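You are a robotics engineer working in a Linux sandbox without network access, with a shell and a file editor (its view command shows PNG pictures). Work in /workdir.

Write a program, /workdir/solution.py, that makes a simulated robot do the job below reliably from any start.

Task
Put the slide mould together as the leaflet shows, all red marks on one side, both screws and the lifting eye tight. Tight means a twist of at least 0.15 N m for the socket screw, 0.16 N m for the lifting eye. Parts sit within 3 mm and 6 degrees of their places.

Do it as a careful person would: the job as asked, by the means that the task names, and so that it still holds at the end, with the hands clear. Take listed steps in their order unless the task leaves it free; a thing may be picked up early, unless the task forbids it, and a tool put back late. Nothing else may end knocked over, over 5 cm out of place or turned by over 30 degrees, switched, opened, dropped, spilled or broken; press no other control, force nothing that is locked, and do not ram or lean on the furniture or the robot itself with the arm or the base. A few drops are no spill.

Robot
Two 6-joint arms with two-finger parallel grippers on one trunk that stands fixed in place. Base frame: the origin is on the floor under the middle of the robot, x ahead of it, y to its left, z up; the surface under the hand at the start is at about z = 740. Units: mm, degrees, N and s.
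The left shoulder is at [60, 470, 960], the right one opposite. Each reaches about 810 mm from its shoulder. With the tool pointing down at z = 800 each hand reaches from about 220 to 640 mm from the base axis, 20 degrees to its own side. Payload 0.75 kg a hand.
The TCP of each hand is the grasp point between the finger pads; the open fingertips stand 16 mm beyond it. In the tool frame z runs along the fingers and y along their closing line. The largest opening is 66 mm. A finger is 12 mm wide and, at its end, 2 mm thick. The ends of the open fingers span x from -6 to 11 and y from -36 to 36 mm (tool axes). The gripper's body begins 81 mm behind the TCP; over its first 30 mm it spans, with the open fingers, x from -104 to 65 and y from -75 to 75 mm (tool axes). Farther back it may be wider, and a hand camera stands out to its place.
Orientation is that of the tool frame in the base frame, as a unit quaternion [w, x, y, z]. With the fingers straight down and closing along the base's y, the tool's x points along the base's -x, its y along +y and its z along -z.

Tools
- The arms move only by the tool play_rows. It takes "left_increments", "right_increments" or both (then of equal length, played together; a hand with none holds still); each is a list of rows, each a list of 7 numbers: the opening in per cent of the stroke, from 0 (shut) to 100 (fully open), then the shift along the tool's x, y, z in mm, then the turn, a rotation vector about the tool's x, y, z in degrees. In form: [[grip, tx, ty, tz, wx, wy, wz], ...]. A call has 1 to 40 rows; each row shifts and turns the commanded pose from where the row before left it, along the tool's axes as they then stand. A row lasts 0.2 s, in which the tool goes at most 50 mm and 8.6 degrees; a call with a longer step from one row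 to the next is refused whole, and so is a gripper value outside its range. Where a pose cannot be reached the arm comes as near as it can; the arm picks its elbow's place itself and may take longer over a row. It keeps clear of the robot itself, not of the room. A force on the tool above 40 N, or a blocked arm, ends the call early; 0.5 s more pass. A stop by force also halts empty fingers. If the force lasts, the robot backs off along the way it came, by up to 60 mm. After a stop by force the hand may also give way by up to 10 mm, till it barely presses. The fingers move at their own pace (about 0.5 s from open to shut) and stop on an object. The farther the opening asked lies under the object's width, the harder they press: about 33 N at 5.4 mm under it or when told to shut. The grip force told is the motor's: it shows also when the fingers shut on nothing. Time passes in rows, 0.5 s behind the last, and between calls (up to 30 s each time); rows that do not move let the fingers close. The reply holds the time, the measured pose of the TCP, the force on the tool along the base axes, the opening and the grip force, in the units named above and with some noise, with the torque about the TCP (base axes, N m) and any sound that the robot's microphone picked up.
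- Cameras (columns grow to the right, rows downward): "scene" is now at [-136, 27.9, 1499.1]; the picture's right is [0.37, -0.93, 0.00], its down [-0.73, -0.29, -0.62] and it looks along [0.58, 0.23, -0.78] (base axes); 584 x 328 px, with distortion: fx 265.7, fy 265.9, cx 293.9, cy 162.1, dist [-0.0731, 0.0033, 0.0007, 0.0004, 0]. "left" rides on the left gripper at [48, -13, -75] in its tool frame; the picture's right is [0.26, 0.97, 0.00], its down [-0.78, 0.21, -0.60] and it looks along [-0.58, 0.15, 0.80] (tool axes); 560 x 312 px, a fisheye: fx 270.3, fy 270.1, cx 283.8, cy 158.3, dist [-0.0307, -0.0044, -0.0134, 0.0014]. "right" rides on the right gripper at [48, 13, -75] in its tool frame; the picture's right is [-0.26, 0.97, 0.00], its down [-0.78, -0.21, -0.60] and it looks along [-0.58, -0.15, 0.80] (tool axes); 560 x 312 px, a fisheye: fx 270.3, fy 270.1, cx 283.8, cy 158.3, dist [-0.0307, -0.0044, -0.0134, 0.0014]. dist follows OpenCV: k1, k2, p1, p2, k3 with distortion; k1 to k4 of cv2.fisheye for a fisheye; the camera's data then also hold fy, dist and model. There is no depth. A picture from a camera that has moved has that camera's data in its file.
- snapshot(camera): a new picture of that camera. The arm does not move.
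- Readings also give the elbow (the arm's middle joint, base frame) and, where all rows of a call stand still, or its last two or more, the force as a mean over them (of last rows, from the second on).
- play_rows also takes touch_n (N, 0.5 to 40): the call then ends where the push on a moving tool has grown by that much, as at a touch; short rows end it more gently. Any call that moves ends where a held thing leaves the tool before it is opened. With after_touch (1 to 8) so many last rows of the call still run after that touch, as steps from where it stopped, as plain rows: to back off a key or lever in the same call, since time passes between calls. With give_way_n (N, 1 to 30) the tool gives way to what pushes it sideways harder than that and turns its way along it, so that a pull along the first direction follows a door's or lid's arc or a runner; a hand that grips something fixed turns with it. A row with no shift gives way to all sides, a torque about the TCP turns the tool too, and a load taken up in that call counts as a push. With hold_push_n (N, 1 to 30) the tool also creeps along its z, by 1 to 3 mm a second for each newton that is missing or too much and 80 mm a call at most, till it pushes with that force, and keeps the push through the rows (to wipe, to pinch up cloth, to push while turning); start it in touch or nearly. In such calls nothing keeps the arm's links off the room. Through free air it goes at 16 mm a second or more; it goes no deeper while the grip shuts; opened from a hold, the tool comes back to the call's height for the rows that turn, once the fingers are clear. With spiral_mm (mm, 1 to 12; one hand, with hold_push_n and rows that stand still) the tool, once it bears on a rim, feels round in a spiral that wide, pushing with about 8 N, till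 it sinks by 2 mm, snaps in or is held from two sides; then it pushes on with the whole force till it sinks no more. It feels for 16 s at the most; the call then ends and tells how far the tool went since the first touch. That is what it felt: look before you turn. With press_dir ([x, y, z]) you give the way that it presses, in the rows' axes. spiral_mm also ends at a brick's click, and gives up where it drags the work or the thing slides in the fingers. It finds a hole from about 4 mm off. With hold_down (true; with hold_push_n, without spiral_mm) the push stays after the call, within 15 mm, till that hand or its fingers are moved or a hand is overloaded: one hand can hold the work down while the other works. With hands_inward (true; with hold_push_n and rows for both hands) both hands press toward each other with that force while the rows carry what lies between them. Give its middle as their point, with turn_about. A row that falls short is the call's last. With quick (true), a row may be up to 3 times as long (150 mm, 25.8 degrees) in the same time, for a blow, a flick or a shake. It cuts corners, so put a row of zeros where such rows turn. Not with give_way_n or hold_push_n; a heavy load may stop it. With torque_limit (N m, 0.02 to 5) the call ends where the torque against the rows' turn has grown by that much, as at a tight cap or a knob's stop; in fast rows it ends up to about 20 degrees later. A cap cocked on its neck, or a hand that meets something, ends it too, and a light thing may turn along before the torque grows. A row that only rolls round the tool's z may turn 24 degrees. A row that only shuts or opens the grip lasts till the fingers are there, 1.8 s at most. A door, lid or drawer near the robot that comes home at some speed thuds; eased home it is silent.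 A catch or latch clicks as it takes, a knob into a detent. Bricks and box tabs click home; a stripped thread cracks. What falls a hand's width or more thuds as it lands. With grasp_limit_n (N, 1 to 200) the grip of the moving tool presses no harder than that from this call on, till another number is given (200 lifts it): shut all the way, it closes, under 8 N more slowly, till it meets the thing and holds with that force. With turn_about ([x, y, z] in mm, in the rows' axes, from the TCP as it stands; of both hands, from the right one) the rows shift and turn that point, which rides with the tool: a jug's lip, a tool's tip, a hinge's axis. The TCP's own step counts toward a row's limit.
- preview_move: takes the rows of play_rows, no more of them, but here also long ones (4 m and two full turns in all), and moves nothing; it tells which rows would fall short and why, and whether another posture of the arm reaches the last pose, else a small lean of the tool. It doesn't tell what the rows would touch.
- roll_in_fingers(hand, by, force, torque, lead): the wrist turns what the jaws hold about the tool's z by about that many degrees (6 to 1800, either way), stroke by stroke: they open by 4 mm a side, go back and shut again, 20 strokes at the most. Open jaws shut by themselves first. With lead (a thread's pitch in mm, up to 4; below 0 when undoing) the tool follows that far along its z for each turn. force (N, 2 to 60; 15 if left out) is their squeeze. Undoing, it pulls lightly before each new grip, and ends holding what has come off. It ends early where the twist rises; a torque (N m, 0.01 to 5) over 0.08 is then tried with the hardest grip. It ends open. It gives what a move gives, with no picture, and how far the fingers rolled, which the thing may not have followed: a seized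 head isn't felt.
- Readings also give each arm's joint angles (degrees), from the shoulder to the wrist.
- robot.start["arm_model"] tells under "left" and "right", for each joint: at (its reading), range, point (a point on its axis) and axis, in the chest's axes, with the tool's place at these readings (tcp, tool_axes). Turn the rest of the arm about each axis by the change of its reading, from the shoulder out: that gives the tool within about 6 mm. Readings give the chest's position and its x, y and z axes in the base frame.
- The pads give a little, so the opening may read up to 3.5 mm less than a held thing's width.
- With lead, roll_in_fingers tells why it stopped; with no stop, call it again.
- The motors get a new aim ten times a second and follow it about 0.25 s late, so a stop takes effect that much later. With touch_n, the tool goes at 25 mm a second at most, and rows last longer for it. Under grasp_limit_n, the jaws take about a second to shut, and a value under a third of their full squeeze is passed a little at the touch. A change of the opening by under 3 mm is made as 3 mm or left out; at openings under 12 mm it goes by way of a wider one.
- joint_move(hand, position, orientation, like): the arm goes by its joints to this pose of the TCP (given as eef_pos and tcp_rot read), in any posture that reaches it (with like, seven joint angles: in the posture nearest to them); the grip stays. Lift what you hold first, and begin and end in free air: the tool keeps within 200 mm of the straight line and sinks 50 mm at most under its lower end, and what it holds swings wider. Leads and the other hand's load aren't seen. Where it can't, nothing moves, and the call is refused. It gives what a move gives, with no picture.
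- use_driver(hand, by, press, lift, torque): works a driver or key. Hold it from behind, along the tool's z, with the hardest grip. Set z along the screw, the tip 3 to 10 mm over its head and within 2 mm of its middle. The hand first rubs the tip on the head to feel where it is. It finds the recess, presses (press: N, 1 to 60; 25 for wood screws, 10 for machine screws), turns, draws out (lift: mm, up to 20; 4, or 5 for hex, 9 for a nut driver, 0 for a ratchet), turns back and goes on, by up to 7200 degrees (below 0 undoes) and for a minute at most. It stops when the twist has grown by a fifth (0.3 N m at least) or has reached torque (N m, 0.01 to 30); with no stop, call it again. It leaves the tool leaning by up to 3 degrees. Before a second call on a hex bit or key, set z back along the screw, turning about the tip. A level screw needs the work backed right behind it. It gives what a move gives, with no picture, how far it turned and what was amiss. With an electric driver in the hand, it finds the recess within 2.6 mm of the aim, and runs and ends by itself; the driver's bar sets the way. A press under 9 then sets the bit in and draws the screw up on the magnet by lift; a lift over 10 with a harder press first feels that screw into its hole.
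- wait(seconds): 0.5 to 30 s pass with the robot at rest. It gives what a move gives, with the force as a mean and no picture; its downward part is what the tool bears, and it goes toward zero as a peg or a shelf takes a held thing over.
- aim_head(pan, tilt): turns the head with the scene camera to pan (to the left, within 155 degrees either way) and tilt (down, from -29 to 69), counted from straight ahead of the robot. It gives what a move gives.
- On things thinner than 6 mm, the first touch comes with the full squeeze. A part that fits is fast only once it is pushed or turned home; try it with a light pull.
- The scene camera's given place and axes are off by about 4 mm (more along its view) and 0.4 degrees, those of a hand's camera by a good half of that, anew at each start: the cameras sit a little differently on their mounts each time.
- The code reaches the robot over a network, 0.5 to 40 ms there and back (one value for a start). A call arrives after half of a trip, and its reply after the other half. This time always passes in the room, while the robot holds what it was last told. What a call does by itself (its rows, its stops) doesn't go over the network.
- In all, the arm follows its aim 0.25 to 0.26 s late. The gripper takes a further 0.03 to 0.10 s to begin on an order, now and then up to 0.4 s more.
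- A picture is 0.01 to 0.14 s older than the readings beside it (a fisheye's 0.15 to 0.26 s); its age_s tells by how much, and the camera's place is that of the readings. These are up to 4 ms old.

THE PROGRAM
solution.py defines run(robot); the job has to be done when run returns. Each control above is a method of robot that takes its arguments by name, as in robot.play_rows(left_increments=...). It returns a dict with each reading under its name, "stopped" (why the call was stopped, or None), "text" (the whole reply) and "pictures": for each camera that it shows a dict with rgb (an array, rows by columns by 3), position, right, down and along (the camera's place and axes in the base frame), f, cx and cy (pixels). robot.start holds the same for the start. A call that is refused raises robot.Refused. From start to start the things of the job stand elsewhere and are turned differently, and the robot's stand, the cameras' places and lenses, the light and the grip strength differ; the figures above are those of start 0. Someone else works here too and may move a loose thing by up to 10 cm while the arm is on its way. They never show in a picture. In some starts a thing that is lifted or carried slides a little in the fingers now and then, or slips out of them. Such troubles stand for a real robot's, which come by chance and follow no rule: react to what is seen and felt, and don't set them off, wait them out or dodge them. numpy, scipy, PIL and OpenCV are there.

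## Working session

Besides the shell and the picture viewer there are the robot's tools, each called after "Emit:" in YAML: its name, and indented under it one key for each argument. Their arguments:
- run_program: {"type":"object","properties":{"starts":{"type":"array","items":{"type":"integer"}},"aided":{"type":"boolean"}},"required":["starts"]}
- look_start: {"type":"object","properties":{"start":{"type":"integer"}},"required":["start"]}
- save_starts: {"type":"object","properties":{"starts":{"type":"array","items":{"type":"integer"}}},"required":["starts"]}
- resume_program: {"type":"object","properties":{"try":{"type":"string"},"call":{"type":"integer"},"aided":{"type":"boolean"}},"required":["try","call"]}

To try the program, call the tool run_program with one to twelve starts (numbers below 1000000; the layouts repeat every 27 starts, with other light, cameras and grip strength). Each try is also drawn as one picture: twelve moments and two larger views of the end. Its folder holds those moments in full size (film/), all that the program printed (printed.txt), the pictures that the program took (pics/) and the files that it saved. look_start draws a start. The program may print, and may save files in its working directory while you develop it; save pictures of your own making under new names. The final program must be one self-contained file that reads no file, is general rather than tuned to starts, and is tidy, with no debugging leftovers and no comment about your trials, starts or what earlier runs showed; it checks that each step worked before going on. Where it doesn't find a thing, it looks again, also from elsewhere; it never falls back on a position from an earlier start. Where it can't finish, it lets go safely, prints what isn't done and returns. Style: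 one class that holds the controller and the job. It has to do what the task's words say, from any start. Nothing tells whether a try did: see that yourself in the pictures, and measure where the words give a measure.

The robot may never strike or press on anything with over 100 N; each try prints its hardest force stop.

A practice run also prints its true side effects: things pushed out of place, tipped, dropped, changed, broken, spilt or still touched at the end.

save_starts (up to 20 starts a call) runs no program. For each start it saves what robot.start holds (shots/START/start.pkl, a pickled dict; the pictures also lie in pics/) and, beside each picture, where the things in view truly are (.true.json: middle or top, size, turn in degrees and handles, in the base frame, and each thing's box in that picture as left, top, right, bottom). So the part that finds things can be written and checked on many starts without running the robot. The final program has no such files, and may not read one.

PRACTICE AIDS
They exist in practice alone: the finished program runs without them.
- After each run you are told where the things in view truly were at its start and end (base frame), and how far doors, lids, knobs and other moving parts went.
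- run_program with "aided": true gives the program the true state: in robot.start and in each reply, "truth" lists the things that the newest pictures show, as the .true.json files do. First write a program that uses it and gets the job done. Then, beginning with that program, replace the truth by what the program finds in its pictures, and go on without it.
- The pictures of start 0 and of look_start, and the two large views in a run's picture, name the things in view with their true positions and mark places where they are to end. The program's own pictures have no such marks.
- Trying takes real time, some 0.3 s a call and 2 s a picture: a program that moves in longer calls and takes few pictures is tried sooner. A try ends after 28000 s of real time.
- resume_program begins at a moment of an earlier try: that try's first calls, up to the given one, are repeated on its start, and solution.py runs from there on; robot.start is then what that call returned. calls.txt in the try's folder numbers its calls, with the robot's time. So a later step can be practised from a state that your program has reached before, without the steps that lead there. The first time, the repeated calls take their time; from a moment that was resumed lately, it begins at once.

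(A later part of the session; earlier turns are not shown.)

```bash
cd /workdir; sed -n 620,1060p src/f_job.py
```

```text
                fits = [guess for guess in self.guesses(view, washer, square(point, 130)) if guess.on is self.base]
                for found in fits:
                    found.merit = max(found.score, self.measure(view, washer, found.pose, 1.2).score - 0.1) - 0.03
            found = max(fits, key=lambda found: found.merit, default=None)
            found and self.note_fit('seated', view, washer, found)  #D
            if found and found.merit >= 0.52:
                washer.goal and self.log('  lies', step_between(self.base.pose @ washer.goal.place, found.pose))  #D
                self.adopt(washer, Record(on=self.base, pose=found.pose))
                return True
        return False

    def weigh_up(self, view, arm):
        """Tells whether a picture shows how the part lies in the fingers: as gripped, unless it has clearly slid since."""
        part, pivot, tool = arm.part, frame(arm.grasp.middle), view.pose @ inverse(arm.mount)
        others = [new_body(thing.shape, inverse(tool) @ thing.pose) for thing in self.near(tool[:3, 3])]
        bare = Record(**{**vars(view), 'pose': arm.mount, 'screens': view.screens[:1]})
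        best = None
        for pitch, roll, aside, up, doubt in WASHER_SLIPS if part.name == 'washer' else SLIPS:
            start = pivot @ frame(axes=turn((roll, pitch, 0))) @ inverse(pivot) @ arm.gripped @ frame((aside, 0, up))
            origin = start if part.name == 'washer' else pivot
            found = fit(bare, [new_body(part.shape, start)], origin, part.kind.slack, doubt, others)
            margin = 0.04 + 0.06 * (part.name == 'eye') + 0.08 * (up > 0 and not arm.bumped)
            if best is None or found.score > best.score + margin and sum(found.seen) > min(25, 0.75 * sum(best.seen)):
                best = Record(score=found.score, pose=found.pose @ inverse(origin) @ start, seen=found.seen, slid=bool(best))
            if best.score > (0.88 if part.name == 'washer' or arm.bumped else 0.7):
                break
        self.note_hold(bare, arm, best)  #D
        seen = best.score > (0.62 if part.name == 'washer' else part.kind.sure) and sum(best.seen) >= 8
        if seen:
            arm.hold = best.pose
            if best.slid or part.kind.large:
                arm.gripped = best.pose
        view.screens[1:] = [new_body(part.shape, inverse(arm.mount) @ arm.hold)]
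        return seen

    def top_shows(self, view, part, pose):
        """How clearly the upper end of a pin or plug at a pose shows as its taper or printed face; below 0 it is the other end."""
        if part.name == 'pin':
            starts = [pose @ frame(up * Z) for up in (0, -3, 3, -6, 6)]
            taper, butt = (max(fit(view, [new_body(SHAPES[end], start)], start, (1, 1, 2, 0, 0, 0), 2).score for start in starts)
                           for end in ('taper', 'butt'))
            return (taper - butt) / 0.16
        face = grid(*[np.arange(-10, 10.1, 0.4)] * 2, 10)
        levels = sample(view, view.level, carry(pose, face)).astype(np.float32)
        inner = np.hypot(face[..., 0], face[..., 1]) < 0.6 * part.kind.points[:, 0].max()
        return (np.percentile(cv2.morphologyEx(levels, cv2.MORPH_BLACKHAT, np.ones((9, 9)))[inner], 90) - 0.085) / 0.03

    def wrong_way_up(self, view, arm):
        """Tells whether a picture shows that a held pin or plug, which has had a fall, is the other way up than noted."""
        part, bare = arm.part, Record(**{**vars(view), 'pose': arm.mount, 'screens': view.screens[:1]})
        slant = slant_of(part.kind, arm, arm.hold)
        if not part.unsure or 60 < slant < 120:
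            return False
        evidence = self.top_shows(bare, part, arm.hold) if slant < 90 else -self.top_shows(bare, part, flipped(part.kind, arm.hold))
        self.log('  way up', slant, evidence)  #D
        part.unsure = evidence < 0.5
        return evidence < -0.5

    # ------------------------------------------------------------ getting to know the place

    def overlook(self):
        """A picture from the head, with both arms out of the way."""
        for arm in self.arms:
            self.park(arm)
        return new_view(self.call('snapshot', camera='scene')['pictures']['scene'])

    def memorise(self):
        """Keeps a picture from the head, with the places of the things, against which a dropped part will stand out."""
        self.before = Record(view=self.overlook(), poses=[thing.pose for thing in self.things])
        return True

    def newcomers(self, near):
        """The places at which the head's last picture shows something new that isn't accounted for; the likeliest first."""
        if not self.before:
            return []
        known = [new_body(thing.shape, pose) for thing, then in zip(self.things, self.before.poses)
                 if then is None or thing.pose is None or np.abs(spread_over(thing.pose - then, thing.kind.points)).max() > 4
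                 for pose in (then, thing.pose) if pose is not None]
        places = grid(np.arange(*self.area[:2], CELL), np.arange(*self.area[2:], CELL), 0).reshape(-1, 3)
        places[:, 2] = heights_of(self.standing(), self.wall)[cells_of(places)] + 6
        places = places[(self.wall[cells_of(places)] == 0) & past_trunk(self.scene, places)]
        local = carry(inverse(self.scene.pose), places)
        pixels, found = project(self.scene, local), []
        for weight, pixel in changes(self.scene, self.before.view, known):
            hits = np.flatnonzero(np.linalg.norm(pixels - pixel, axis=1) < 1.5)
            if len(hits):
                place = places[hits[local[hits, 2].argmin()]] - 6 * Z
                found.append((np.log(weight) - np.linalg.norm((place - near)[:2]) / 300, place))
        self.log('  newcomers', [(round(float(rank), 1), place.round().tolist()) for rank, place in found])  #D
        return [place for _, place in sorted(found, key=lambda pair: -pair[0])[:3]]

    def survey(self):
        """Finds the large things, and what else is in the way, in a picture from the head."""
        view = self.scene = self.overlook()
        large = [thing for thing in self.things[:5] if thing.on is None]
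        if self.calibrated:
            steady = [body for thing in large if thing.pose is not None for body in [thing] + self.riders(thing)]
            found = fit(view, steady, view.pose, (6, 6, 8, 0.5, 0.5, 0.5), 12)
            view.pose = view.pose @ inverse(found.pose) @ view.pose
            self.log('scene camera', found.scores)  #D
        for thing in large:
            if thing.pose is not None and (propped(thing, thing.pose) or self.measure(view, thing, thing.pose, 3).score > 0.55):
                continue
            thing.last = thing.last if thing.pose is None else thing.pose
            best = self.guesses(view, thing, TABLE_AREA)[0]
            if best.score > 0.45 and not best.on:
                self.settle(thing, best.pose)
        self.chart()

    def chart(self):
        """Notes what the head's last picture shows besides the table and the known things."""
        wide, self.clutter = table_map(self.scene, self.standing())
        if not self.ready:
            self.offside, self.wall = wide, back_wall(wide)

    def first_sight(self, view, thing):
        """Finds a large thing in a picture from a hand whose place is as yet some degrees and centimetres off."""
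        best = None
        for pose in spot(view, self.marks(thing, 0), new_ground(square(thing.pose[:3, 3], 45)),
                         yaw_of(thing.pose) + np.arange(-9, 10, 3), 3, 2):
            ray = view.pose[:3, 3] - pose[:3, 3]
            for height in (0, -14, 14):
                found = self.measure(view, thing, shifted(pose, ray / ray[2] * height), 10)
                again = self.measure(view, thing, found.pose, 10) if found.score < 0.75 else found
                best = max([found, again] + [best] * bool(best), key=lambda guess: guess.score)
                if best.score > 0.75:
                    return best
        return best

    def calibrate_arms(self):
        """Looks at the large things from several sides with each hand, to learn where the arms truly point."""
        sightings = []
        for arm in self.arms:
            self.look(arm)
            own = []
            for name, tilt, roll in SURVEY[arm.name] + [(name, tilt - 10, roll + 35) for name, tilt, roll in SURVEY[arm.name]]:
                thing = self.thing(name)
                if thing.pose is None or len(own) == 6:
                    continue
                tilts = tilt + np.array([0, 10, -10, 20, -20, 30, 40])
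                try:
                    view = self.look_at([arm], lambda arm: viewpoints(arm, thing.pose[:3, 3], 260, tilts, [roll], 885), [thing])
                except RuntimeError:
                    continue
                found = self.first_sight(view, thing)
                self.note_fit('first', view, thing, found)  #D
                if found.score > 0.62:
                    own.append(new_sighting(arm, self.joints(arm), view, thing, found))
            if len(own) < 3:
                raise RuntimeError(f'the {arm.name} hand sees too little to find its bearings')
            sightings += own
        guesses = {thing.name: thing.pose for thing in self.standing()}
        while True:
            places, misfits = calibrate(self.arms, sightings, guesses)
            self.log('misfits', misfits)  #D
            if misfits.max() < 2.5 or len(sightings) <= 8:
                break
            sightings.pop(misfits.argmax())
        for name, pose in places.items():
            self.settle(self.thing(name), pose)
        self.calibrated = True
        self.note_calibration()  #D

    def confirm(self, part, pose, hunches):
        """Looks closely, from two sides, at a place where a part may lie; tells whether it does.

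        What looks most like the part, in whatever pose, is added to the hunches."""
        kind, found = part.kind, []
        for rolls in ((0, 80, -80), (-70, 70, 130, -130, 20)):
            point = middle_of(part, pose)
            try:
                view = self.look_over(self.arms, new_body(part.shape, pose), point, 250 if kind.large else 190, rolls)
            except RuntimeError:
                break
            guesses = self.guesses(view, part, square(point, 20 if found else 35), 4)
            hunches += sorted(guesses, key=lambda guess: -guess.score - guess.colour)[:1]
            likely = [guess for guess in guesses
                      if guess.score > kind.sure + (-0.08 if found else 0.03) and credible(kind, guess, kind.plain)]
            if not likely or found and np.linalg.norm(middle_of(part, likely[0].pose) - point) > 12:
                return False
            found.append((likely[0].score - angle_between(view.pose[:3, 3] - point, Z) / 150, likely[0]))
            pose = likely[0].pose
        if found:
            self.adopt(part, max(found, key=lambda pair: pair[0])[1])
        return bool(found)

    def locate(self, part):
        """Looks for a part where the head sees something new, where it last was, and else all over the table.

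        Tells whether it is found. If it shows only in no known pose, it is dragged to where it may lie flat."""
        tried, hunches, rolls = [], [], np.roll((0, 80, -80), part.searches)

        def follow(view, area, most):
            for guess in self.guesses(view, part, area, 10):
                point = middle_of(part, guess.pose)
                near = min(np.linalg.norm((point - arm.root[:3, 3])[:2]) for arm in self.arms) < 770
                inside = point[1] < self.area[3] and (point[0] > TRUNK_FRONT + 18 or guess.score > 0.65) or part.kind.large
                fresh = all(np.linalg.norm(point - other) > 25 or guess.score > score + 0.15 for other, score in tried)
                likely = guess.score > max(0.55 - guess.colour, 0.28 * (view.fisheye or bool(guess.on)))
                if most and near and inside and fresh and likely and credible(part.kind, guess, part.kind.plain / 2):
                    tried.append((point, guess.score))
                    most -= 1
                    if part.kind.large and part.last is not None and guess.score > 0.78:
                        self.adopt(part, guess)
                    if part.pose is not None or self.confirm(part, guess.pose, hunches):
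                        return True
            return False

        def search(point, distance):
            try:
                view = self.look_over(self.arms, new_body(SHAPES['insert'], frame(point + 70 * Z * part.kind.large)), point, distance, rolls)
            except RuntimeError:
                return False
            return follow(view, square(point, distance / 2), 2)

        def weight(hunch):
            point = middle_of(part, hunch.pose)
            new = any(np.linalg.norm((point - place)[:2]) < (80 if part.kind.large else 25) for place in news)
            cornered = beside[cells_of(point)] > TABLE + 5 and point[0] > TRUNK_FRONT + 18 and hunch.on is not self.base
            return hunch.score + hunch.colour + (0.5 if new else 0 if cornered else -2) - np.linalg.norm((point - last)[:2]) / 2000

        if part.last is None:
            return follow(self.scene, self.area, 5) or any(search(point, 340) for point in SWEEP)
        last = np.r_[part.last[:2, 3], TABLE]
        tops = [carry(thing.pose, (x, 0, max([22] + [rider.place[2, 3] for rider in self.riders(thing)])))
                for thing in (self.base, self.rack) for x in (-65, 65) if thing.pose is not None and not part.kind.large]
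        tops, sweep = (sorted(points, key=lambda point: np.linalg.norm(point - last)) for points in (tops, SWEEP))
        news, beside = self.newcomers(last), new_room(self.standing(), 0 * self.wall, self.clutter).far
        if (part.kind.large and follow(self.scene, self.area, 1)
                or any(self.confirm(part, frame(place) @ part.kind.rests[0], hunches) for place in news) or search(last, 300)
                or any(search(point, 190) for point in tops if np.linalg.norm(point - last) < 160)
                or follow(self.scene, self.area, 5) or any(search(point, 340) for point in sweep)):
            return True
        hunch = max(hunches, key=weight, default=None)
        hunch and self.log('  hunch', weight(hunch), hunch.score, hunch.colour, middle_of(part, hunch.pose))  #D
        if hunch and weight(hunch) > 0.9 and part.kind.grasps:
            self.adopt(part, hunch)
            self.drag(part, 25)
        return False

    def find(self, thing):
        """Finds a lost thing: in a place into which it may have dropped, or else on the table."""
        def distance(home):
            return np.linalg.norm((home.on.pose @ home.place - thing.last)[:2, 3])

        if thing.searches < SEARCHES:
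            for home in sorted((home for home in thing.homes if distance(home) < 120), key=distance):
                self.lodge(thing, home)
                if self.inspect(thing):
                    return
                thing.on = thing.seat = thing.pose = None
            self.survey()
        if thing.pose is None and (thing.searches == SEARCHES or not self.locate(thing)):
            thing.searches = min(SEARCHES, thing.searches + 1)
            raise RuntimeError(f'the {thing.name} is nowhere to be seen')
        thing.searches, thing.unsure = 0, thing.kind.symmetric
        self.chart()

    # ------------------------------------------------------------ taking and putting

    def plan(self, part, seat):
        """The next hop of a part on its way to its seat. Where the way is risky, more places on the table are tried."""
        kind, room = part.kind, self.room(part)
        goal = self.base.pose @ seat.place
        on_rib = part.name == 'washer' and part.on is self.rack and part.place[2, 3] > self.rack.kind.decks[0] + 4
        routes = []
        for spacing in (30, 10):
            stations = [new_station(spins_of(part.pose, spacing // 2) if kind.round else [part.pose], part.seat)]
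            stations += stations_for(kind, part.pose, self.arms, room, spacing)
            if part.name == 'eye':
                stations += [new_station([pose], EYE_STAND) for pose in spins_of(self.base.pose @ EYE_STAND.place)]
            stations.append(new_station(spins_of(goal, spacing // 2) if seat.spins else [goal], seat))
            routes += [route for route in best_routes(kind, self.arms, room, stations) if (route.grasp.short > 0) == on_rib]
            if any(route.cost < RISKY for route in routes):
                break
        if not routes:
            if not part.seat and not (part.on and part.name in ('pin', 'screw') and part.pose[2, 2] > 0.9):
                self.drag(part)
            raise RuntimeError(f'there is no way to take the {part.name} to its place')

        def drawback(route):
            blind = part.unsure and 55 < slant_of(kind, route.arm, inverse(route.grasp.held)) < 125
            return route.cost + 12 * part.tried.count((route.arm.name, route.number)) + blind * (60 if route.seat else 12)

        route = min(routes, key=drawback)
        self.note_route(part, route)  #D
        return route

    def come_down(self, arm, part, grasp, tool):
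        """Lowers the open fingers round a part, and does it again if they come to rest too far off."""
        for again in range(3):
            if again:
                self.line(arm, shifted(self.tool(arm), 14 * clear_way(tool)), 5, free=False)
            if grasp.resting:
                self.close_in(arm, raised(tool, 5), 0.7)
                self.sink(arm, tool[2, 3] - 2.5)
            else:
                self.line(arm, tool, 6)
            if grasp.resting and (self.tool(arm) - tool)[2, 3] < -1 and part.name != 'washer':
                self.sink(arm, tool[2, 3] - 7)
            error = (self.tool(arm) - tool)[:3, 3]
            self.log('  at grasp', error)  #D
            level = part.kind.large or (error[2] < 5.5 if grasp.resting else -1.8 < error[2] < 2.2)
            if level and abs(error @ unit(tool[:3, 0] * (1, 1, 0))) < 2.5:
                break
        if error[2] > (5.5 if grasp.resting else 3.5) + min(3, len(part.tried) - 1 + 2 * (part.name == 'eye')):
            raise RuntimeError(f'the fingers did not get down to the {part.name}')
        if grasp.resting and part.name != 'washer':
            self.sync(arm)
            self.sink(arm, self.tool(arm)[2, 3] - 2)

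    def take(self, part, route):
        """Picks a part up. Gives False if it has been moved, so that the plan no longer holds."""
        arm, grasp = route.arm, route.grasp
        spin, planned = inverse(part.pose) @ route.start, route.start @ grasp.pose
        top = carry(route.start, part.kind.points)[:, 2].max()
        clear = max(25, top - carry(planned, TIPS)[:, 2].min() + 9)
        arm.opening = grasp.width + 5 if part.seat and part.seat.tight else grasp.opening
        backs = [(90, 0, -95), (60, 0, -130), (0, 0, -100)] if part.kind.large else [(0, 0, -HOVER), (30, 0, -HOVER - 20)]
        offers = [moved(planned, (*back, 0, 0, 0)) for back in backs] + [raised(planned, HOVER + 25), raised(planned, 150)]
        offers += viewpoints(arm, middle_of(part), 220 if part.kind.large else 150, (0, 20, -20, 40), (0, 80, -80))
        offers = [offer for offer in offers if angle_between(carry(offer, arm.mount[:3, 3]) - middle_of(part), Z) < 58]
        part.tried.append((arm.name, route.number))
        before, view = part.pose, self.look_at([arm], lambda arm: offers, [part])
        close = self.keep_up_with(view, arm, part.on or part)
        if part.on and not (close and self.sight(view, part)) and not self.inspect(part):
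            self.uproot(part)
            raise RuntimeError(f'the {part.name} is not where it was')
        if part.kind.round and abs(before[2, 2]) > 0.9:
            spin = flat(0, 0, 0, yaw_of(inverse(part.pose) @ route.start))
        tool = part.pose @ spin @ grasp.pose
        if np.linalg.norm(tool[:3, 3] - planned[:3, 3]) > 12 or np.linalg.norm(step_between(planned, tool)[3:]) > 10:
            part.tried.clear()
            return False
        if np.linalg.norm((self.tool(arm) - tool)[:2, 3]) > 12 or np.linalg.norm(step_between(self.tool(arm), tool)[3:]) > 12:
            self.travel(arm, shifted(tool, clear_way(tool) * max(clear, min(70, 0.8 * (self.tool(arm) - tool)[2, 3]))))
        self.line(arm, shifted(tool, clear_way(tool) * clear), 10)
        view = self.look(arm)
        seen = self.track(view, part.on or part, widely=False) and (not part.on or self.sight(view, part))
        if not seen and close and len(part.tried) < 2:
            return False
        self.seize(part, route, part.pose @ spin)
        part.tried.clear()
        return True

    def seize(self, part, route, pose):
        """Shuts the fingers on the part under them, lifts it, and sees how it hangs."""
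        arm, grasp = route.arm, route.grasp
        self.come_down(arm, part, grasp, pose @ grasp.pose)
        width = self.pinch(arm) if grasp.resting and part.name == 'washer' else self.grip(arm, 0)
        self.log('  shut', width, 'of', grasp.width)  #D
        if not (-2.5 if part.name == 'insert' else -4) < width - grasp.width < 2.5:
            self.grip(arm, grasp.opening)
            raise RuntimeError(f'the fingers did not close on the {part.name} as they should')
        meant = raised(pose @ grasp.pose, (self.tool(arm) - pose @ grasp.pose)[2, 3] * grasp.resting)
        offset = carry(inverse(self.tool(arm)) @ meant, grasp.middle) - grasp.middle
        arm.hold = arm.gripped = frame(offset * (1, 0, 1)) @ inverse(grasp.held)
        arm.part, arm.route, arm.grasp, arm.bumped = part, route, grasp, False
        height, carrier, on_table = lift_from(part.seat), part.on, part.on is None and not propped(part, part.pose)
        self.uproot(part)
        part.stuck, part.felt, part.turned = False, False, 0.0
        arm.load = load_of(part.kind, arm.hold)
        if part.kind.mass > 0.5 and on_table:
            self.draw_in(arm)
        foot = self.tool(arm)
        self.rise(arm, height)
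        self.check_grip(arm)
        view = self.look(arm)
        seen = self.weigh_up(view, arm)
        on_edge = part.name == 'washer' and grasp.resting and abs(arm.hold[0, 3] - PAD) > 6 and len(part.tried) < 3
        wrong = seen and self.wrong_way_up(view, arm)
        if wrong or on_edge or part.kind.large and not (seen and self.hangs_well(arm, width)):
            arm.load = None
            self.line(arm, foot, 4, free=False)
            self.grip(arm, grasp.opening)
            if not wrong:
                self.miss(arm)
            arm.part, part.homes = None, []
            self.adopt(part, Record(on=carrier, pose=flipped(part.kind, pose)))
            raise RuntimeError(f'the {part.name} lies the other way up')

    def hangs_well(self, arm, width):
        """Tells whether a large part hangs as it was gripped, and has not prised the fingers open. Less will do after some tries."""
        tilt, prised = angle_between((arm.grasp.held @ arm.hold)[:3, 2], Z), self.reading(arm, 'opening') - width
        self.log('  hangs', tilt, prised)  #D
        return tilt < 7 and prised < 1 if len(arm.part.tried) < 4 else tilt < 13

    def draw_in(self, arm):
        """Slides a gripped part over the table to where the shoulder can lift it."""
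        tool = self.tool(arm)
        shift = best_slide(arm, self.room(), tool)
        self.log('  strain', strain(arm, tool, arm.load), 'slide', shift)  #D
        if shift.any():
            load, arm.load = arm.load, None
            try:
                self.line(arm, shifted(tool, shift), 6, free=False)
            finally:
                arm.load = load if arm.part else None
            self.log('  slid', (self.tool(arm) - tool)[:3, 3], strain(arm, self.tool(arm), load))  #D

    def check_grip(self, arm):
        if self.reading(arm, 'opening') < 0.4 * arm.grasp.width:
            self.miss(arm)

    def let_go(self, arm, pose, seat=None):
        """Opens the fingers on a part that has come to rest at a pose, and rises clear of it."""
        part, grasp = arm.part, arm.grasp
        top = carry(pose, part.kind.points)[:, 2].max() - carry(self.tool(arm), TIPS)[:, 2].min()
        arm.part = arm.load = None
        if seat:
            self.lodge(part, Record(on=self.base, place=inverse(self.base.pose) @ pose, seat=seat))
        else:
            self.settle(part, pose)
        self.grip(arm, grasp.width + 4 if seat and seat.tight else grasp.opening)
        self.rise(arm, max(45, top + 15))

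    def set_down(self, arm, pose):
        """Puts the held part on the table."""
        tool = raised(pose @ inverse(arm.hold), arm.grasp.short)
        self.travel(arm, raised(tool, 30))
        self.check_grip(arm)
        self.line(arm, raised(tool, 12), 8)
        arm.load = None
        tall = carry(tool, TIPS)[:, 2].min() > TABLE + 12 and not arm.part.kind.large
        for depth in (-3, -7, -11, -15) if tall else [0.5 if arm.grasp.short else -1.5]:
            self.line(arm, raised(tool, depth), 4, free=False)
            if (self.tool(arm) - tool)[2, 3] > depth + 2:
                break
        shift = (self.tool(arm) @ arm.hold - pose)[:3, 3]
        self.log('  set down', shift)  #D
        self.let_go(arm, shifted(pose, shift * (1, 1, 0)))

    def lay_down(self, arm):
        """Lowers the held part till it rests on whatever is under it, and lets go."""
        tool, arm.load = self.tool(arm), None
        height = headroom(self.room().near, tool @ arm.hold, arm.part.kind.points)
        self.line(arm, raised(tool, -height - 3), 5, free=False, touch_n=8)
        self.let_go(arm, self.tool(arm) @ arm.hold)

    def line_up(self, arm, seat, place):
        """Brings the held part just over its seat, by sight. Gives the pose that it is to come to."""
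```

```bash
cd /workdir; sed -n 1060,1340p src/f_job.py
```

```text
        """Brings the held part just over its seat, by sight. Gives the pose that it is to come to."""
        part = arm.part
        above = raised(self.base.pose @ place @ inverse(arm.hold), seat.entry + 18)
        ahead, aside = unit(above[:3, 0] * (1, 1, 0)), unit(above[:3, 1] * (1, 1, 0))
        steps = [100 * ahead, 110 * aside, -110 * aside, 70 * ahead + 70 * aside, 70 * ahead - 70 * aside]
        offers = [shifted(above, step + 12 * Z) for step in steps]
        if not part.name.endswith('plate'):
            offers = [above, raised(above, 15), raised(above, 35), shifted(above, 40 * ahead + 30 * Z)]
        if part.kind.mass > 0.5:
            lowest = solve(arm, raised(above, 12))[0][1] + 0.3
            if strain(arm, above, arm.load) > LIFTABLE - 0.5:
                lowest = max(lowest, self.joints(arm)[1] + arm.zeros[1] + 0.3)
            offers = [raised(offer, height) for height in (0, 25, 50, 75) for offer in offers + [shifted(above, -110 * ahead)]]
            offers = [offer for offer in offers if solve(arm, within_reach(arm, offer))[0][1] < lowest
                      or strain(arm, np.array([offer, above]), arm.load).max() < LIFTABLE - 0.2]
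        before, sights = self.base.pose, [self.base] + self.riders(self.base)
        if part.name in ('washer', 'screw'):
            offers = [shifted(offer, -back * ahead) for offer in offers[:2] for back in (11, 25, 40)] + offers
            sights = [new_body(SHAPES['screw hole'], self.base.pose @ frame((*place[:2, 3], 65)))]
        view = self.look_at([arm], lambda arm: offers, sights)
        self.check_grip(arm)
        self.weigh_up(view, arm)
        close = self.keep_up_with(view, arm, self.base)
        goal = self.base.pose @ place
        if not close or np.linalg.norm((self.base.pose - before)[:2, 3]) > 15:
            if not np.isfinite(grasp_costs(arm, self.room(), goal[None], arm.grasp, seat, True)[0]):
                raise RuntimeError('the base has been moved')
            self.travel(arm, raised(goal @ inverse(arm.hold), seat.entry + 30))
            view = self.look(arm)
            self.track(view, self.base, widely=False)
            goal = self.base.pose @ place
        if part.name in ('washer', 'screw'):
            return self.centred(view, goal, TABLE + (63 if part.name == 'washer' else 63.8))
        if np.linalg.norm((self.tool(arm) @ arm.hold - goal)[:2, 3]) > 12:
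            self.line(arm, raised(goal @ inverse(arm.hold), seat.entry + 30), 12)
            self.line(arm, raised(goal @ inverse(arm.hold), seat.entry + 14), 8)
            self.weigh_up(self.look(arm), arm)
        return goal

    def centred(self, view, goal, level):
        """A pose over a screw hole, moved to where a picture shows the dark opening that plate and washer leave."""
        rim = frame((*goal[:2, 3], level))
        found = fit(view, [new_body(SHAPES['screw hole'], rim)], rim, (1.5, 1.5, 0, 0, 0, 0), 1.5)
        self.log('  centred', found.score, found.seen, (found.pose - rim)[:2, 3])  #D
        self.note_hole(view, found)  #D
        return shifted(goal, (found.pose - rim)[:3, 3]) if found.score > 0.4 and found.seen[0] >= 9 else goal

    def close_in(self, arm, tool, within):
        """Comes down to a pose in free air, and again with a corrected aim till it is within so many mm sideways.

        Every joint takes a run-up, so that its friction acts the same way each time."""
        end, top = joint_path(arm, [tool, raised(tool, 9)])
        way = np.where(end < top, -1, 1) * np.maximum(np.abs(end - top), RUN_UP)
        self.line(arm, pose_at(arm, end - way), 8)
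        end, light = end - arm.zeros, not arm.load or strain(arm, tool, arm.load) < LIFTABLE - 0.3
        aim = end - lag_at(arm, end, way)
        for again in range(4 if light else 1):
            if light:
                self.steer(arm, end - way - lag_at(arm, end, -way))
            self.steer(arm, aim)
            self.log('  closing in', (self.tool(arm) - tool)[:3, 3])  #D
            if np.linalg.norm((self.tool(arm) - tool)[:3, 3] * (1, 1, 0.3)) < within + 0.1 * again:
                break
            aim = aim + (end - self.joints(arm)).clip(-1, 1) * (0.7 if again else 1)

    def bear_down(self, arm, tool):
        """Goes down to a pose at which a heavy part rests, so that the arm no longer carries it."""
        load, arm.load = arm.load, None
        try:
            self.line(arm, raised(tool, -2.5), 3, free=False)
        finally:
            arm.load = load if arm.part else None

    def rock_in(self, arm, goal, tool):
        """Lowers the core, and shifts it about till both of its tabs drop into their notches. Tells whether they did."""
        self.bear_down(arm, tool)
        for shift in ROCKING:
            gap = (self.tool(arm) - tool)[2, 3]
            self.log('  lowered to', 0, (self.tool(arm) - tool)[:3, 3], self.reading(arm, 'ft_force'))  #D
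            if gap < 2.2:
                break
            aside = shifted(tool, goal[:3, :3] @ shift)
            self.sync(arm)
            self.line(arm, raised(aside, gap + 1), 2.5, free=False)
            self.bear_down(arm, aside)
        return (self.tool(arm) - tool)[2, 3] < 2.2

    def lower(self, arm, seat, goal, astray, searching):
        """Lowers the held part into its seat; tells whether it got there.

        A screw first catches its washer if that lies astray. searching: it feels for the way at the rim."""
        part, tool, last = arm.part, goal @ inverse(arm.hold), max(seat.short, arm.grasp.short)
        if solve(arm, tool)[1] < 1:
            raise RuntimeError(f'the {part.name} cannot be put in as it now hangs')
        if not seat.entry:
            self.close_in(arm, raised(tool, last + 0.8), 0.4)
            self.grip(arm, arm.grasp.width + 0.8)
            return True
        dragging = np.linalg.norm(astray) > 1.7
        self.close_in(arm, shifted(tool, astray * (0.85 if dragging else 0.4) + (seat.entry + 3) * Z), 1.0 if part.kind.large else 0.5)
        self.log('  over seat', step_between(goal, self.tool(arm) @ arm.hold))  #D
        arm.bumped, lag = True, self.joints(arm) - arm.aim
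        if part.name == 'core':
            return self.rock_in(arm, goal, tool)
        if dragging:
            self.sink(arm, tool[2, 3] + seat.entry - 3.5, lag)
            self.log('  caught', astray, (self.tool(arm) - tool)[:3, 3])  #D
            self.line(arm, shifted(tool, -0.6 * unit(astray) + (seat.entry - 3) * Z), 2, free=False)
            self.log('  dragged', (self.tool(arm) - tool)[:3, 3])  #D
            lag = None
        plug, screw, width = part.name.endswith('plug'), part.name == 'screw', self.reading(arm, 'opening')
        for stage, depth in enumerate([*np.arange(seat.entry - 7, last + 2, -10), last]):
            at_rim = (self.tool(arm) - tool)[2, 3] > seat.entry - 2
            if not depth and part.kind.large:
                self.bear_down(arm, tool)
            elif lag is None:
                self.line(arm, raised(tool, depth or -2.5), 3, free=False)
            else:
                self.sink(arm, tool[2, 3] + min(depth or -2, seat.entry - 6) - 2.5 * plug, lag)
            self.log('  lowered to', depth, (self.tool(arm) - tool)[:3, 3], self.reading(arm, 'ft_force'))  #D
            limit = min(depth + min(2.7 if screw and not stage else 3.5, 0.4 * seat.entry), seat.entry - 2.2) - plug
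            height = (self.tool(arm) - tool)[2, 3]
            at_rim |= screw and stage > 0 and height > seat.entry - 11
            if height > limit and (searching or not at_rim):
                self.seek(arm, 8)
                lag = None
            gap = (self.tool(arm) - tool)[:3, 3]
            self.log('  then', gap)  #D
            if screw and height > seat.entry - 11 and self.reading(arm, 'opening') < width - 1:
                return False
            if gap[2] > limit or np.hypot(*gap[:2]) > 6:
                if plug:
                    return gap[2] < 7.4 and self.stands(arm, goal, 7.4)
                return part.name.endswith('plate') and gap[2] < seat.entry - 9
            if gap[2] < last + 1:
                break
            tool = shifted(tool, gap * (1, 1, 0))
        return part.name != 'eye' or self.stands(arm, goal, 3)

    def stands(self, arm, goal, height):
        """Looks whether the held part is upright in its hole, below a height over its goal, and has not given way in the fingers."""
        seen = self.weigh_up(self.look(arm), arm)
        pose = self.tool(arm) @ arm.hold
        gap, eye = (pose - goal)[:3, 3], arm.part.name == 'eye'
        self.log('  stands', seen, gap, angle_between(pose[:3, 2], Z))  #D
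        return (seen or eye) and angle_between(pose[:3, 2], Z) < (7 if eye else 3) and np.hypot(*gap[:2]) < 5 and gap[2] < height

    def washers_under(self, seat):
        return [thing for thing in self.things
                if thing.name == 'washer' and thing.goal and seat.thread and (thing.goal.place == seat.place)[:2].all()]

    def straying(self, washer, look):
        """How far a washer lies from its hole. A screw's tip can draw it back from nearby."""
        seen = not look or self.inspect(washer)
        astray = (washer.pose - self.base.pose @ washer.goal.place)[:3, 3] * (1, 1, 0)
        if not seen or np.linalg.norm(astray) > 9:
            washer.done = False
            raise RuntimeError('the washer has been pushed aside')
        return astray

    def put_in(self, arm, seat, pose):
        """Puts the held part into a seat on the base. The eye gets its first turn there, so that it stands."""
        part, place = arm.part, seat.place @ flat(0, 0, 0, yaw_of(inverse(self.base.pose) @ pose) * seat.spins)
        part.homes.append(Record(on=self.base, place=place, seat=seat))
        for count, peck in enumerate([None] * 3 if part.kind.large else PECKS + [None] * 2):
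            astray = sum((self.straying(washer, count > 0) for washer in self.washers_under(seat)), np.zeros(3))
            if seat.spins and solve(arm, self.base.pose @ place @ inverse(arm.hold))[1] < 6:
                places = spins_of(place)
                tools = self.base.pose @ places @ inverse(arm.hold)
                place = places[tool_costs(arm, self.room(), tools, arm.grasp.snug, lift_from(seat), seat.tight).argmin()]
            goal = self.line_up(arm, seat, place)
            aside = turn(Z * heading(self.tool(arm)[:3, 0])) @ (*(peck or (0, 0)), 0)
            if self.lower(arm, seat, shifted(goal, aside), astray, searching=peck is None):
                break
            self.rise(arm, max(15, seat.entry + 18 - (self.tool(arm) @ arm.hold - goal)[2, 3]))
        else:
            raise RuntimeError(f'the {part.name} does not go in')
        if seat.thread and part.name == 'eye':
            start = self.tool(arm)
            foot = (goal[:3, 3] + carry(start, arm.hold[:3, 3])) / 2
            self.glide(arm, first_stroke(arm, self.room(), raised(start, -2), foot), free=False)
            part.turned = -turn_of(self.tool(arm) @ inverse(start))[2] % 360
            self.log('  first stroke', part.turned, (self.tool(arm) @ arm.hold - goal)[:3, 3])  #D
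            goal = goal @ flat(0, 0, 0, -part.turned)
        part.felt = True
        self.let_go(arm, goal, seat)

    # ------------------------------------------------------------ tightening, pressing and checking

    def feel_along(self, arm, path, strokes):
        """Turns what the fingers hold step by step, till it stays behind and so forces them apart.

        Gives how far it did that (far below zero if they slid off it), and the least opening."""
        least = self.reading(arm, 'opening')
        for aim in self.ahead_of_lag(arm, path)[0]:
            self.steer(arm, aim)
            opening = self.reading(arm, 'opening')
            least = max(min(least, opening), strokes.narrowest)
            self.note_feel(arm)  #D
            if not -5 < opening - least < strokes.forced or arm.aim is not aim:
                break
        return opening - least, least

    def tighten(self, part):
        """Turns a screw or the eye, which stands in its thread, stroke by stroke. Tells whether it got tight.

        It is tight when its flats force the jaws apart, which takes well over the twist that is asked for."""
        seat, room, eye = part.seat, self.room(part), part.name == 'eye'
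        foot = carry(self.base.pose, seat.place[:3, 3])
        plans = [plan for plan in (strokes_at(arm, room, foot, eye) for arm in self.arms) if plan]
        if not plans:
            raise RuntimeError(f'there is no room to turn the {part.name}')
        strokes = min(plans, key=lambda plan: plan.cost)
        arm, facing, shift, sag = strokes.arm, heading(part.pose[:3, 1]), np.zeros(3), 0.0
        self.log('STROKES', arm.name, strokes.cost, strokes.lean, len(strokes.poses))  #D

        def next_stroke():
            poses = [shifted(pose, shift + Z * max(0, strokes.fall - part.turned / 360 * PITCH)) for pose in strokes.poses]
            askew = [abs((heading(pose[:3, 1]) - facing + 90) % 180 - 90) * eye for pose in poses[:max(1, len(poses) - 2)]]
            return poses[next((index for index, angle in enumerate(askew) if angle < 5.5), int(np.argmin(askew))):]

        def drawn_from(pose):
            """How far the shut fingers are from a pose, along their closing line and in height."""
            error, across = (self.tool(arm) - pose)[:3, 3], unit(pose[:3, 1] * (1, 1, 0))
            return (error @ across * across + error * Z).clip(-3, 3)

        arm.opening = strokes.opening + 6
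        self.travel(arm, raised(next_stroke()[0], 40))
        if not self.track(self.look(arm), self.base, widely=False):
            self.keep_up_with(self.look(arm), arm, self.base)
            raise RuntimeError('the base has been moved')
        shift = (carry(self.base.pose, seat.place[:3, 3]) - foot) * (1, 1, 0)
        self.line(arm, next_stroke()[0], 6, free=False)
        full, stop, proofs, misses = 360 * seat.thread / PITCH, None, 0, 0
        for _ in range(int(2 * full / (10 * len(strokes.poses))) + 8):
            poses = next_stroke()
            aims = [raised(pose, -sag) for pose in poses]
            self.grip(arm, strokes.opening)
            self.glide(arm, way_back(arm, self.tool(arm), aims), free=False)
            width = self.grip(arm, 0)
            start, errors, forced = self.joints(arm), [drawn_from(poses[0])], 0.0
            if not -4 < width - strokes.width < 4:
                misses, shift = misses + 1, shift - Z
                if misses > 3 or eye:
                    raise RuntimeError(f'the fingers lost the {part.name} while turning it')
            elif stop and eye or part.turned > strokes.loose * full:
                forced, least = self.feel_along(arm, joint_path(arm, aims[1:]), strokes)
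                if forced <= -5:
                    shift[2] = max(-2, shift[2] - 0.6)
                elif not eye and least > 11.3 and part.turned > full + 300:
                    shift[2] = min(2, shift[2] + 0.6)
            else:
                stop = self.glide(arm, joint_path(arm, aims[1:]), free=False, **({'torque_limit': 0.3} if eye else {}))
            angle = sweep_of(arm, start, self.joints(arm))
            part.turned += angle
            facing = heading(self.tool(arm)[:3, 1]) + 3.5 * max(0, self.reading(arm, 'opening') - width) * eye
            part.place = seat.place @ flat(0, 0, -min(seat.thread, part.turned / 360 * PITCH), facing - 90 - yaw_of(self.base.pose))
            self.settle(self.base, self.base.pose)
            error = np.mean(errors + [drawn_from(poses[-1])] * (angle > 10 * len(poses) - 15), 0)
            shift, sag = shift + 0.7 * error * (1, 1, 0), np.clip(sag + 0.6 * error[2], -4, 4)
            self.note_stroke(arm, part, part.turned, angle, width, stop, poses, forced, error, shift, sag)  #D
            proofs += forced >= strokes.forced
            if proofs == strokes.proofs:
                break
        self.grip(arm, strokes.opening)
        self.rise(arm, 45)
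        return proofs == strokes.proofs

    def poise(self, part, points, height, shift=(0, 0, 0)):
        """Brings the tips of the shut fingers over the best of some points of a part, the earlier the better.

        The part may stand that much higher, and be shifted. Gives the arm, and its pose with the tips just at the point."""
        tools = np.array([pose @ new_grasp((0, 0, 0), 0, lean, 0, 0, depth=0).pose
                          for point in points for lean in (0, -15, 15, -30, 30) for pose in spins_of(frame(point))])
        room, offers = self.room(part), []
        for arm in self.arms:
            turns = np.array([np.linalg.norm(step_between(self.tool(arm), tool)[3:]) for tool in tools])
            costs = np.max([tool_costs(arm, room, frame(step + 2 * Z) @ tools, finger_points(0), 30) for step in (0, shift)], 0)
            costs += turns / 60 + 8 * (1 + tools[:, 2, 2]) + 2 * arm.parked + np.arange(len(tools)) // 120
            offers.append((costs.min(), arm, tools[costs.argmin()]))
        cost, arm, tool = min(offers, key=lambda offer: offer[0])
```

```bash
cd /workdir; sed -n 1340,1607p src/f_job.py
```

```text
        cost, arm, tool = min(offers, key=lambda offer: offer[0])
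        if not np.isfinite(cost):
            return None, None
        arm.opening = 0
        self.travel(arm, raised(tool, height + 25))
        self.line(arm, raised(tool, height + 10), 5)
        return arm, tool

    def ease_off(self, arm):
        """Lifts the tips of the shut fingers off what they press on."""
        tool = self.tool(arm)
        self.line(arm, raised(tool, 10), 4, free=False)
        self.line(arm, raised(tool, 45), 10)
        arm.opening = 40

    def press(self, part):
        """Pushes a part down into its seat, a plate at its highest corner. Gives how far over that it is felt to be then."""
        home = self.base.pose @ part.seat.place
        heights = (carry(part.pose, part.kind.pads) - carry(home, part.kind.pads))[:, 2]
        height = heights.max()
        arm, tool = self.poise(part, carry(home, part.kind.pads[np.argsort(-heights)[:2]]), max(0, height))
        if arm:
            self.line(arm, raised(tool, -12), 3, free=False)
            self.log('  pressed', (self.tool(arm) - tool)[:3, 3], self.reading(arm, 'ft_force'))  #D
            height = (self.tool(arm) - tool)[2, 3]
            self.ease_off(arm)
        return height

    def slide(self, part, shift, height=0):
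        """Draws a part along under the fingertips; it may stand that much higher than noted. Tells whether there was room."""
        middle = middle_of(part)
        points = np.vstack([middle, carry(part.pose, part.kind.marks[0][0][2][:30])])
        points[:, 2] = heights_of([part], self.wall)[cells_of(points)]
        points[0, 2] = max(points[0, 2], middle[2])
        points = sorted(points[points[:, 2] > TABLE], key=lambda point: np.linalg.norm((point - middle)[:2]))
        arm, tool = self.poise(part, points, height, shift)
        if arm:
            self.close_in(arm, raised(tool, height + 4), 1)
            start, lag = self.tool(arm), self.joints(arm) - arm.aim
            aims = joint_path(arm, straight(arm, start, shifted(start, shift + 2.5 * unit(shift)), 4)) - arm.zeros - lag
            self.play(arm, [arm.aim] * int(10 + height / 2) + list(aims), 2, hold_push_n=6 + 12 * part.kind.mass, press_dir=self.down(arm))
            self.log('  slid', shift, (self.tool(arm) - tool)[:3, 3], self.reading(arm, 'ft_force'))  #D
            self.adopt(part, Record(on=part.on, pose=shifted(part.pose, (self.tool(arm) - tool)[:3, 3] * (1, 1, 0))))
            self.ease_off(arm)
        return bool(arm)

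    def drag(self, part, height=0):
        """Draws a part that cannot be gripped or made out where it lies toward open table. It then has to be found anew."""
        room, rim, middle = self.room(part), carry(part.pose, part.kind.rim), middle_of(part)

        def remoteness(shift):
            barred = np.mean([room.near[cells_of(rim + share * shift)] > rim[:, 2] + 2 for share in (0.3, 0.65, 1)])
            return 300 * barred + np.linalg.norm(middle + shift - TABLE_MIDDLE) / 3 - min(40, room.free[cells_of(rim + shift)].mean())

        try:
            shifts = sorted((turn(Z * angle) @ X * length for angle in range(0, 360, 15) for length in (30, 55)), key=remoteness)
            any(self.slide(part, shift, height) for shift in shifts[:8])
        finally:
            self.uproot(part)
            part.homes = []

    def finish(self, part):
        """Sees to it that a part in its seat is home there and tight; else it is stuck, and has to be put in anew."""
        def height():
            if not self.inspect(part):
                self.uproot(part)
                raise RuntimeError(f'the {part.name} is not in its place')
            ends = part.kind.points if part.kind.large else [(0, 0, 0)]
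            return (carry(part.place, ends) - carry(seat.place, ends))[:, 2].max() - 0.7 * part.kind.large

        seat, felt, part.felt = part.seat, part.felt, False
        gap = 0.0 if felt and seat.thread else height()
        for _ in range(3 if part.name == 'washer' else 0):
            astray = (part.pose - self.base.pose @ seat.place)[:3, 3]
            if 3.5 < np.linalg.norm(astray) < 30 and abs(astray[2]) < 3 and self.slide(part, -astray * (1, 1, 0)):
                gap = height()
        off = step_between(seat.place, part.place)
        if seat.thread:
            tight = gap < 4 and self.tighten(part)
            gap = 0.0 if tight and part.turned / 360 * PITCH > 0.8 * seat.thread else height() + seat.thread
            part.done = tight and gap < 2
            part.stuck = gap > 2 and (part.turned < 360 or not tight)
        else:
            askew = np.hypot(*off[:2]) > 4.5 if part.name == 'washer' else abs(off[1]) + 1.54 * abs(off[5]) > 4
            if part.name in ('washer', 'core') and askew:
                gap = np.inf
            elif part.name.endswith('plug'):
                gap, _ = self.press(part), height()
            elif part.name != 'washer':
                for _ in range(3 if part.name.endswith('plate') else 1):
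                    gap = min(self.press(part), height()) if gap > 2 else gap
            part.done = gap < 2.5 or part.name == 'washer' and not askew
            part.stuck = not part.done
        if part.done and part.name != 'washer':
            part.place = seat.place @ flat(0, 0, -seat.thread, yaw_of(part.place) * seat.spins)
            self.settle(self.base, self.base.pose)
        self.note_done(part, gap)  #D

    # ------------------------------------------------------------ the whole job

    def hop(self, part):
        """Takes a part one hop toward its goal; tells whether it is seen to be home there."""
        seat, route = part.goal, next((arm.route for arm in self.arms if arm.part is part), None)
        if not route:
            for thing in [self.base] + [home.on for home in part.homes] + [part.on, part]:
                if thing and thing.pose is None:
                    self.find(thing)
            if part.stuck and len(part.tried) % 3 == 2:
                part.tried.append(None)
                part.stuck = False
            if part.seat is not seat or part.stuck:
                if part.kind.mass > 0.5:
                    self.survey()
                if len(part.tried) in (5, 10) and part.on is None and not part.kind.large:
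                    part.tried.append(None)
                    self.drag(part)
                    return False
                route = self.plan(part, seat)
                for washer in self.washers_under(seat) if route.seat and part.seat is not seat else []:
                    self.recheck(washer)
                if not self.take(part, route):
                    return False
        if route and route.seat:
            self.put_in(route.arm, route.seat, route.end)
        elif route:
            self.set_down(route.arm, route.end)
        if part.seat is seat:
            self.finish(part)
        return part.done

    def put_aside(self, arm):
        """Puts the held part on the table, where there is room and strength for that."""
        kind, room = arm.part.kind, self.room()
        if headroom(room.near, self.tool(arm) @ arm.hold, kind.points) < 15:
            self.rise(arm, 20)
        tool, out = self.tool(arm), distance_from(arm.root[:3, 3])
        least = out(tool[None, :3, 3])[0] - 30 if strain(arm, tool, arm.load) > LIFTABLE + 0.3 else 0
        stations = table_stations(kind, room, kind.rests, [distance_from(tool[:3, 3])])
        if carry(arm.route.start, kind.points)[:, 2].min() < TABLE + 2 and kind.large:
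            stations.append(new_station([arm.route.start], cost=4))
        offers = [(cost + station.cost, pose) for station in stations if out(station.poses[:1, :3, 3])[0] > least
                  for cost, pose in zip(grasp_costs(arm, room, station.poses, arm.grasp, None, True), station.poses)]
        cost, pose = min(offers, key=lambda offer: offer[0], default=(np.inf, None))
        if np.isfinite(cost):
            self.set_down(arm, pose)

    def recover(self):
        """After a mishap, empties the hands if that can be done well, and lifts them clear."""
        for arm in self.arms:
            if arm.part:
                arm.load = load_of(arm.part.kind, arm.hold)
                self.check_grip(arm)
                self.put_aside(arm)
            elif not arm.parked:
                tool = self.tool(arm)
                if clearance(arm, self.room(), tool[None], bulk(arm))[0] < 45:
                    self.grip(arm, max(arm.opening, min(STROKE, self.reading(arm, 'opening') + 6)))
                    self.rise(arm, 50, clear_way(tool))
                arm.opening = STROKE

    def persist(self, step, *details):
        """Repeats a step, with a recovery after each mishap, till it tells that it is done."""
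        trouble = None
        for _ in range(TRIES):
            try:
                if trouble:
                    self.recover()
                trouble = None
                if step(*details):
                    return
            except Exception as error:
                trouble = error
                self.log('TROUBLE', trouble)  #D
        raise RuntimeError(trouble or 'a part could not be put in its place')

    def assemble(self, name, seat):
        """Brings the nearest part of that name into its seat, by as many hops and tries as it takes."""
        def remoteness(part):
            return min(np.linalg.norm((part.pose - arm.root)[:2, 3]) for arm in self.arms) if part.pose is not None else 999

        part = min((thing for thing in self.things if thing.name == name and not thing.done), key=remoteness)
        part.goal = seat
        if part.pose is not None:
            self.persist(self.memorise)
        self.persist(self.hop, part)

    def recheck(self, part):
        """Sees that a loose part is still home, and else brings it back."""
        part.done = False
        self.persist(self.hop, part)

    def fetch_early(self, part):
        """Moves a part to a free place if it lies on another, or if the grown mould would bar the way to it.

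        Tells whether all is well."""
        if part.pose is None and part.last is None:
            return True
        if part.pose is None:
            self.find(part)
        kind, left = part.kind, self.arms[0].root[:3, 3]
        top = new_body(SHAPES['top plate'], self.base.pose @ dict(STEPS)['top plate'].place)
        rooms = self.room(part), self.room(part, [top])
        places = table_stations(kind, rooms[1], kind.rests[:1], [distance_from(left, least=430)])
        places = [pose for place in places if place.cost < 2 for pose in place.poses]
        if not places:
            return True
        stations = [new_station(spins_of(part.pose) if kind.round else [part.pose]), new_station(places)]
        now, later = (min(best_routes(kind, self.arms, room, stations), key=lambda route: route.cost, default=None)
                      for room in rooms)
        if not now or later and later.cost < now.cost + 12 and not part.on:
            return True
        self.note_route(part, now)  #D
        if self.take(part, now):
            self.set_down(now.arm, now.end)
        return False

    def get_ready(self):
        self.call('aim_head', pan=5, tilt=55)
        self.survey()
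        self.calibrate_arms()
        self.survey()
        leftmost = max(carry(thing.pose, thing.kind.points)[:, 1].max() for thing in self.standing())
        self.area = (*TABLE_AREA[:3], leftmost - 20)
        key = self.guesses(self.scene, self.thing('key rest'), (TABLE_AREA[0], 420, *self.area[2:]), 5)[0]
        if key.score > 0.55 and key.colour > 0.28:
            self.settle(self.thing('key rest'), key.pose)
        found = [self.locate(thing) for thing in self.things[:8] if thing.pose is None]
        self.chart()
        if all(found):
            self.offside |= cv2.dilate(self.clutter.astype(np.uint8), disc(8)) > 0
        self.ready, self.before = True, Record(view=self.scene, poses=[thing.pose for thing in self.things])
        self.note_world()  #D
        for name in ('bush', 'eye'):
            self.persist(self.fetch_early, self.thing(name))

    def leave_off(self):
        """Lets go of whatever is held, and takes both hands clear."""
        for attempt in range(4):
            try:
                for arm in self.arms:
                    if arm.part and attempt:
                        self.lay_down(arm)
                self.recover()
                if not any(arm.part for arm in self.arms):
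                    for arm in self.arms:
                        self.park(arm)
                    return
            except Exception as trouble:
                print(f'While taking the hands clear: {trouble}.')

    def run(self):
        steps = list(STEPS)
        try:
            self.get_ready()
            while steps:
                self.assemble(*steps[0])
                steps.pop(0)
            steps = [step for step in STEPS if step[0] == 'bush']
            self.recheck(self.thing('bush'))
            print('The mould is put together.')
        except Exception as trouble:
            self.log('TROUBLE', trouble)  #D
            print(f'Stopped: {trouble}. Not done: {", ".join(name for name, _ in steps)}.')
        self.leave_off()


def run(robot):
    MouldJob(robot).run()
```

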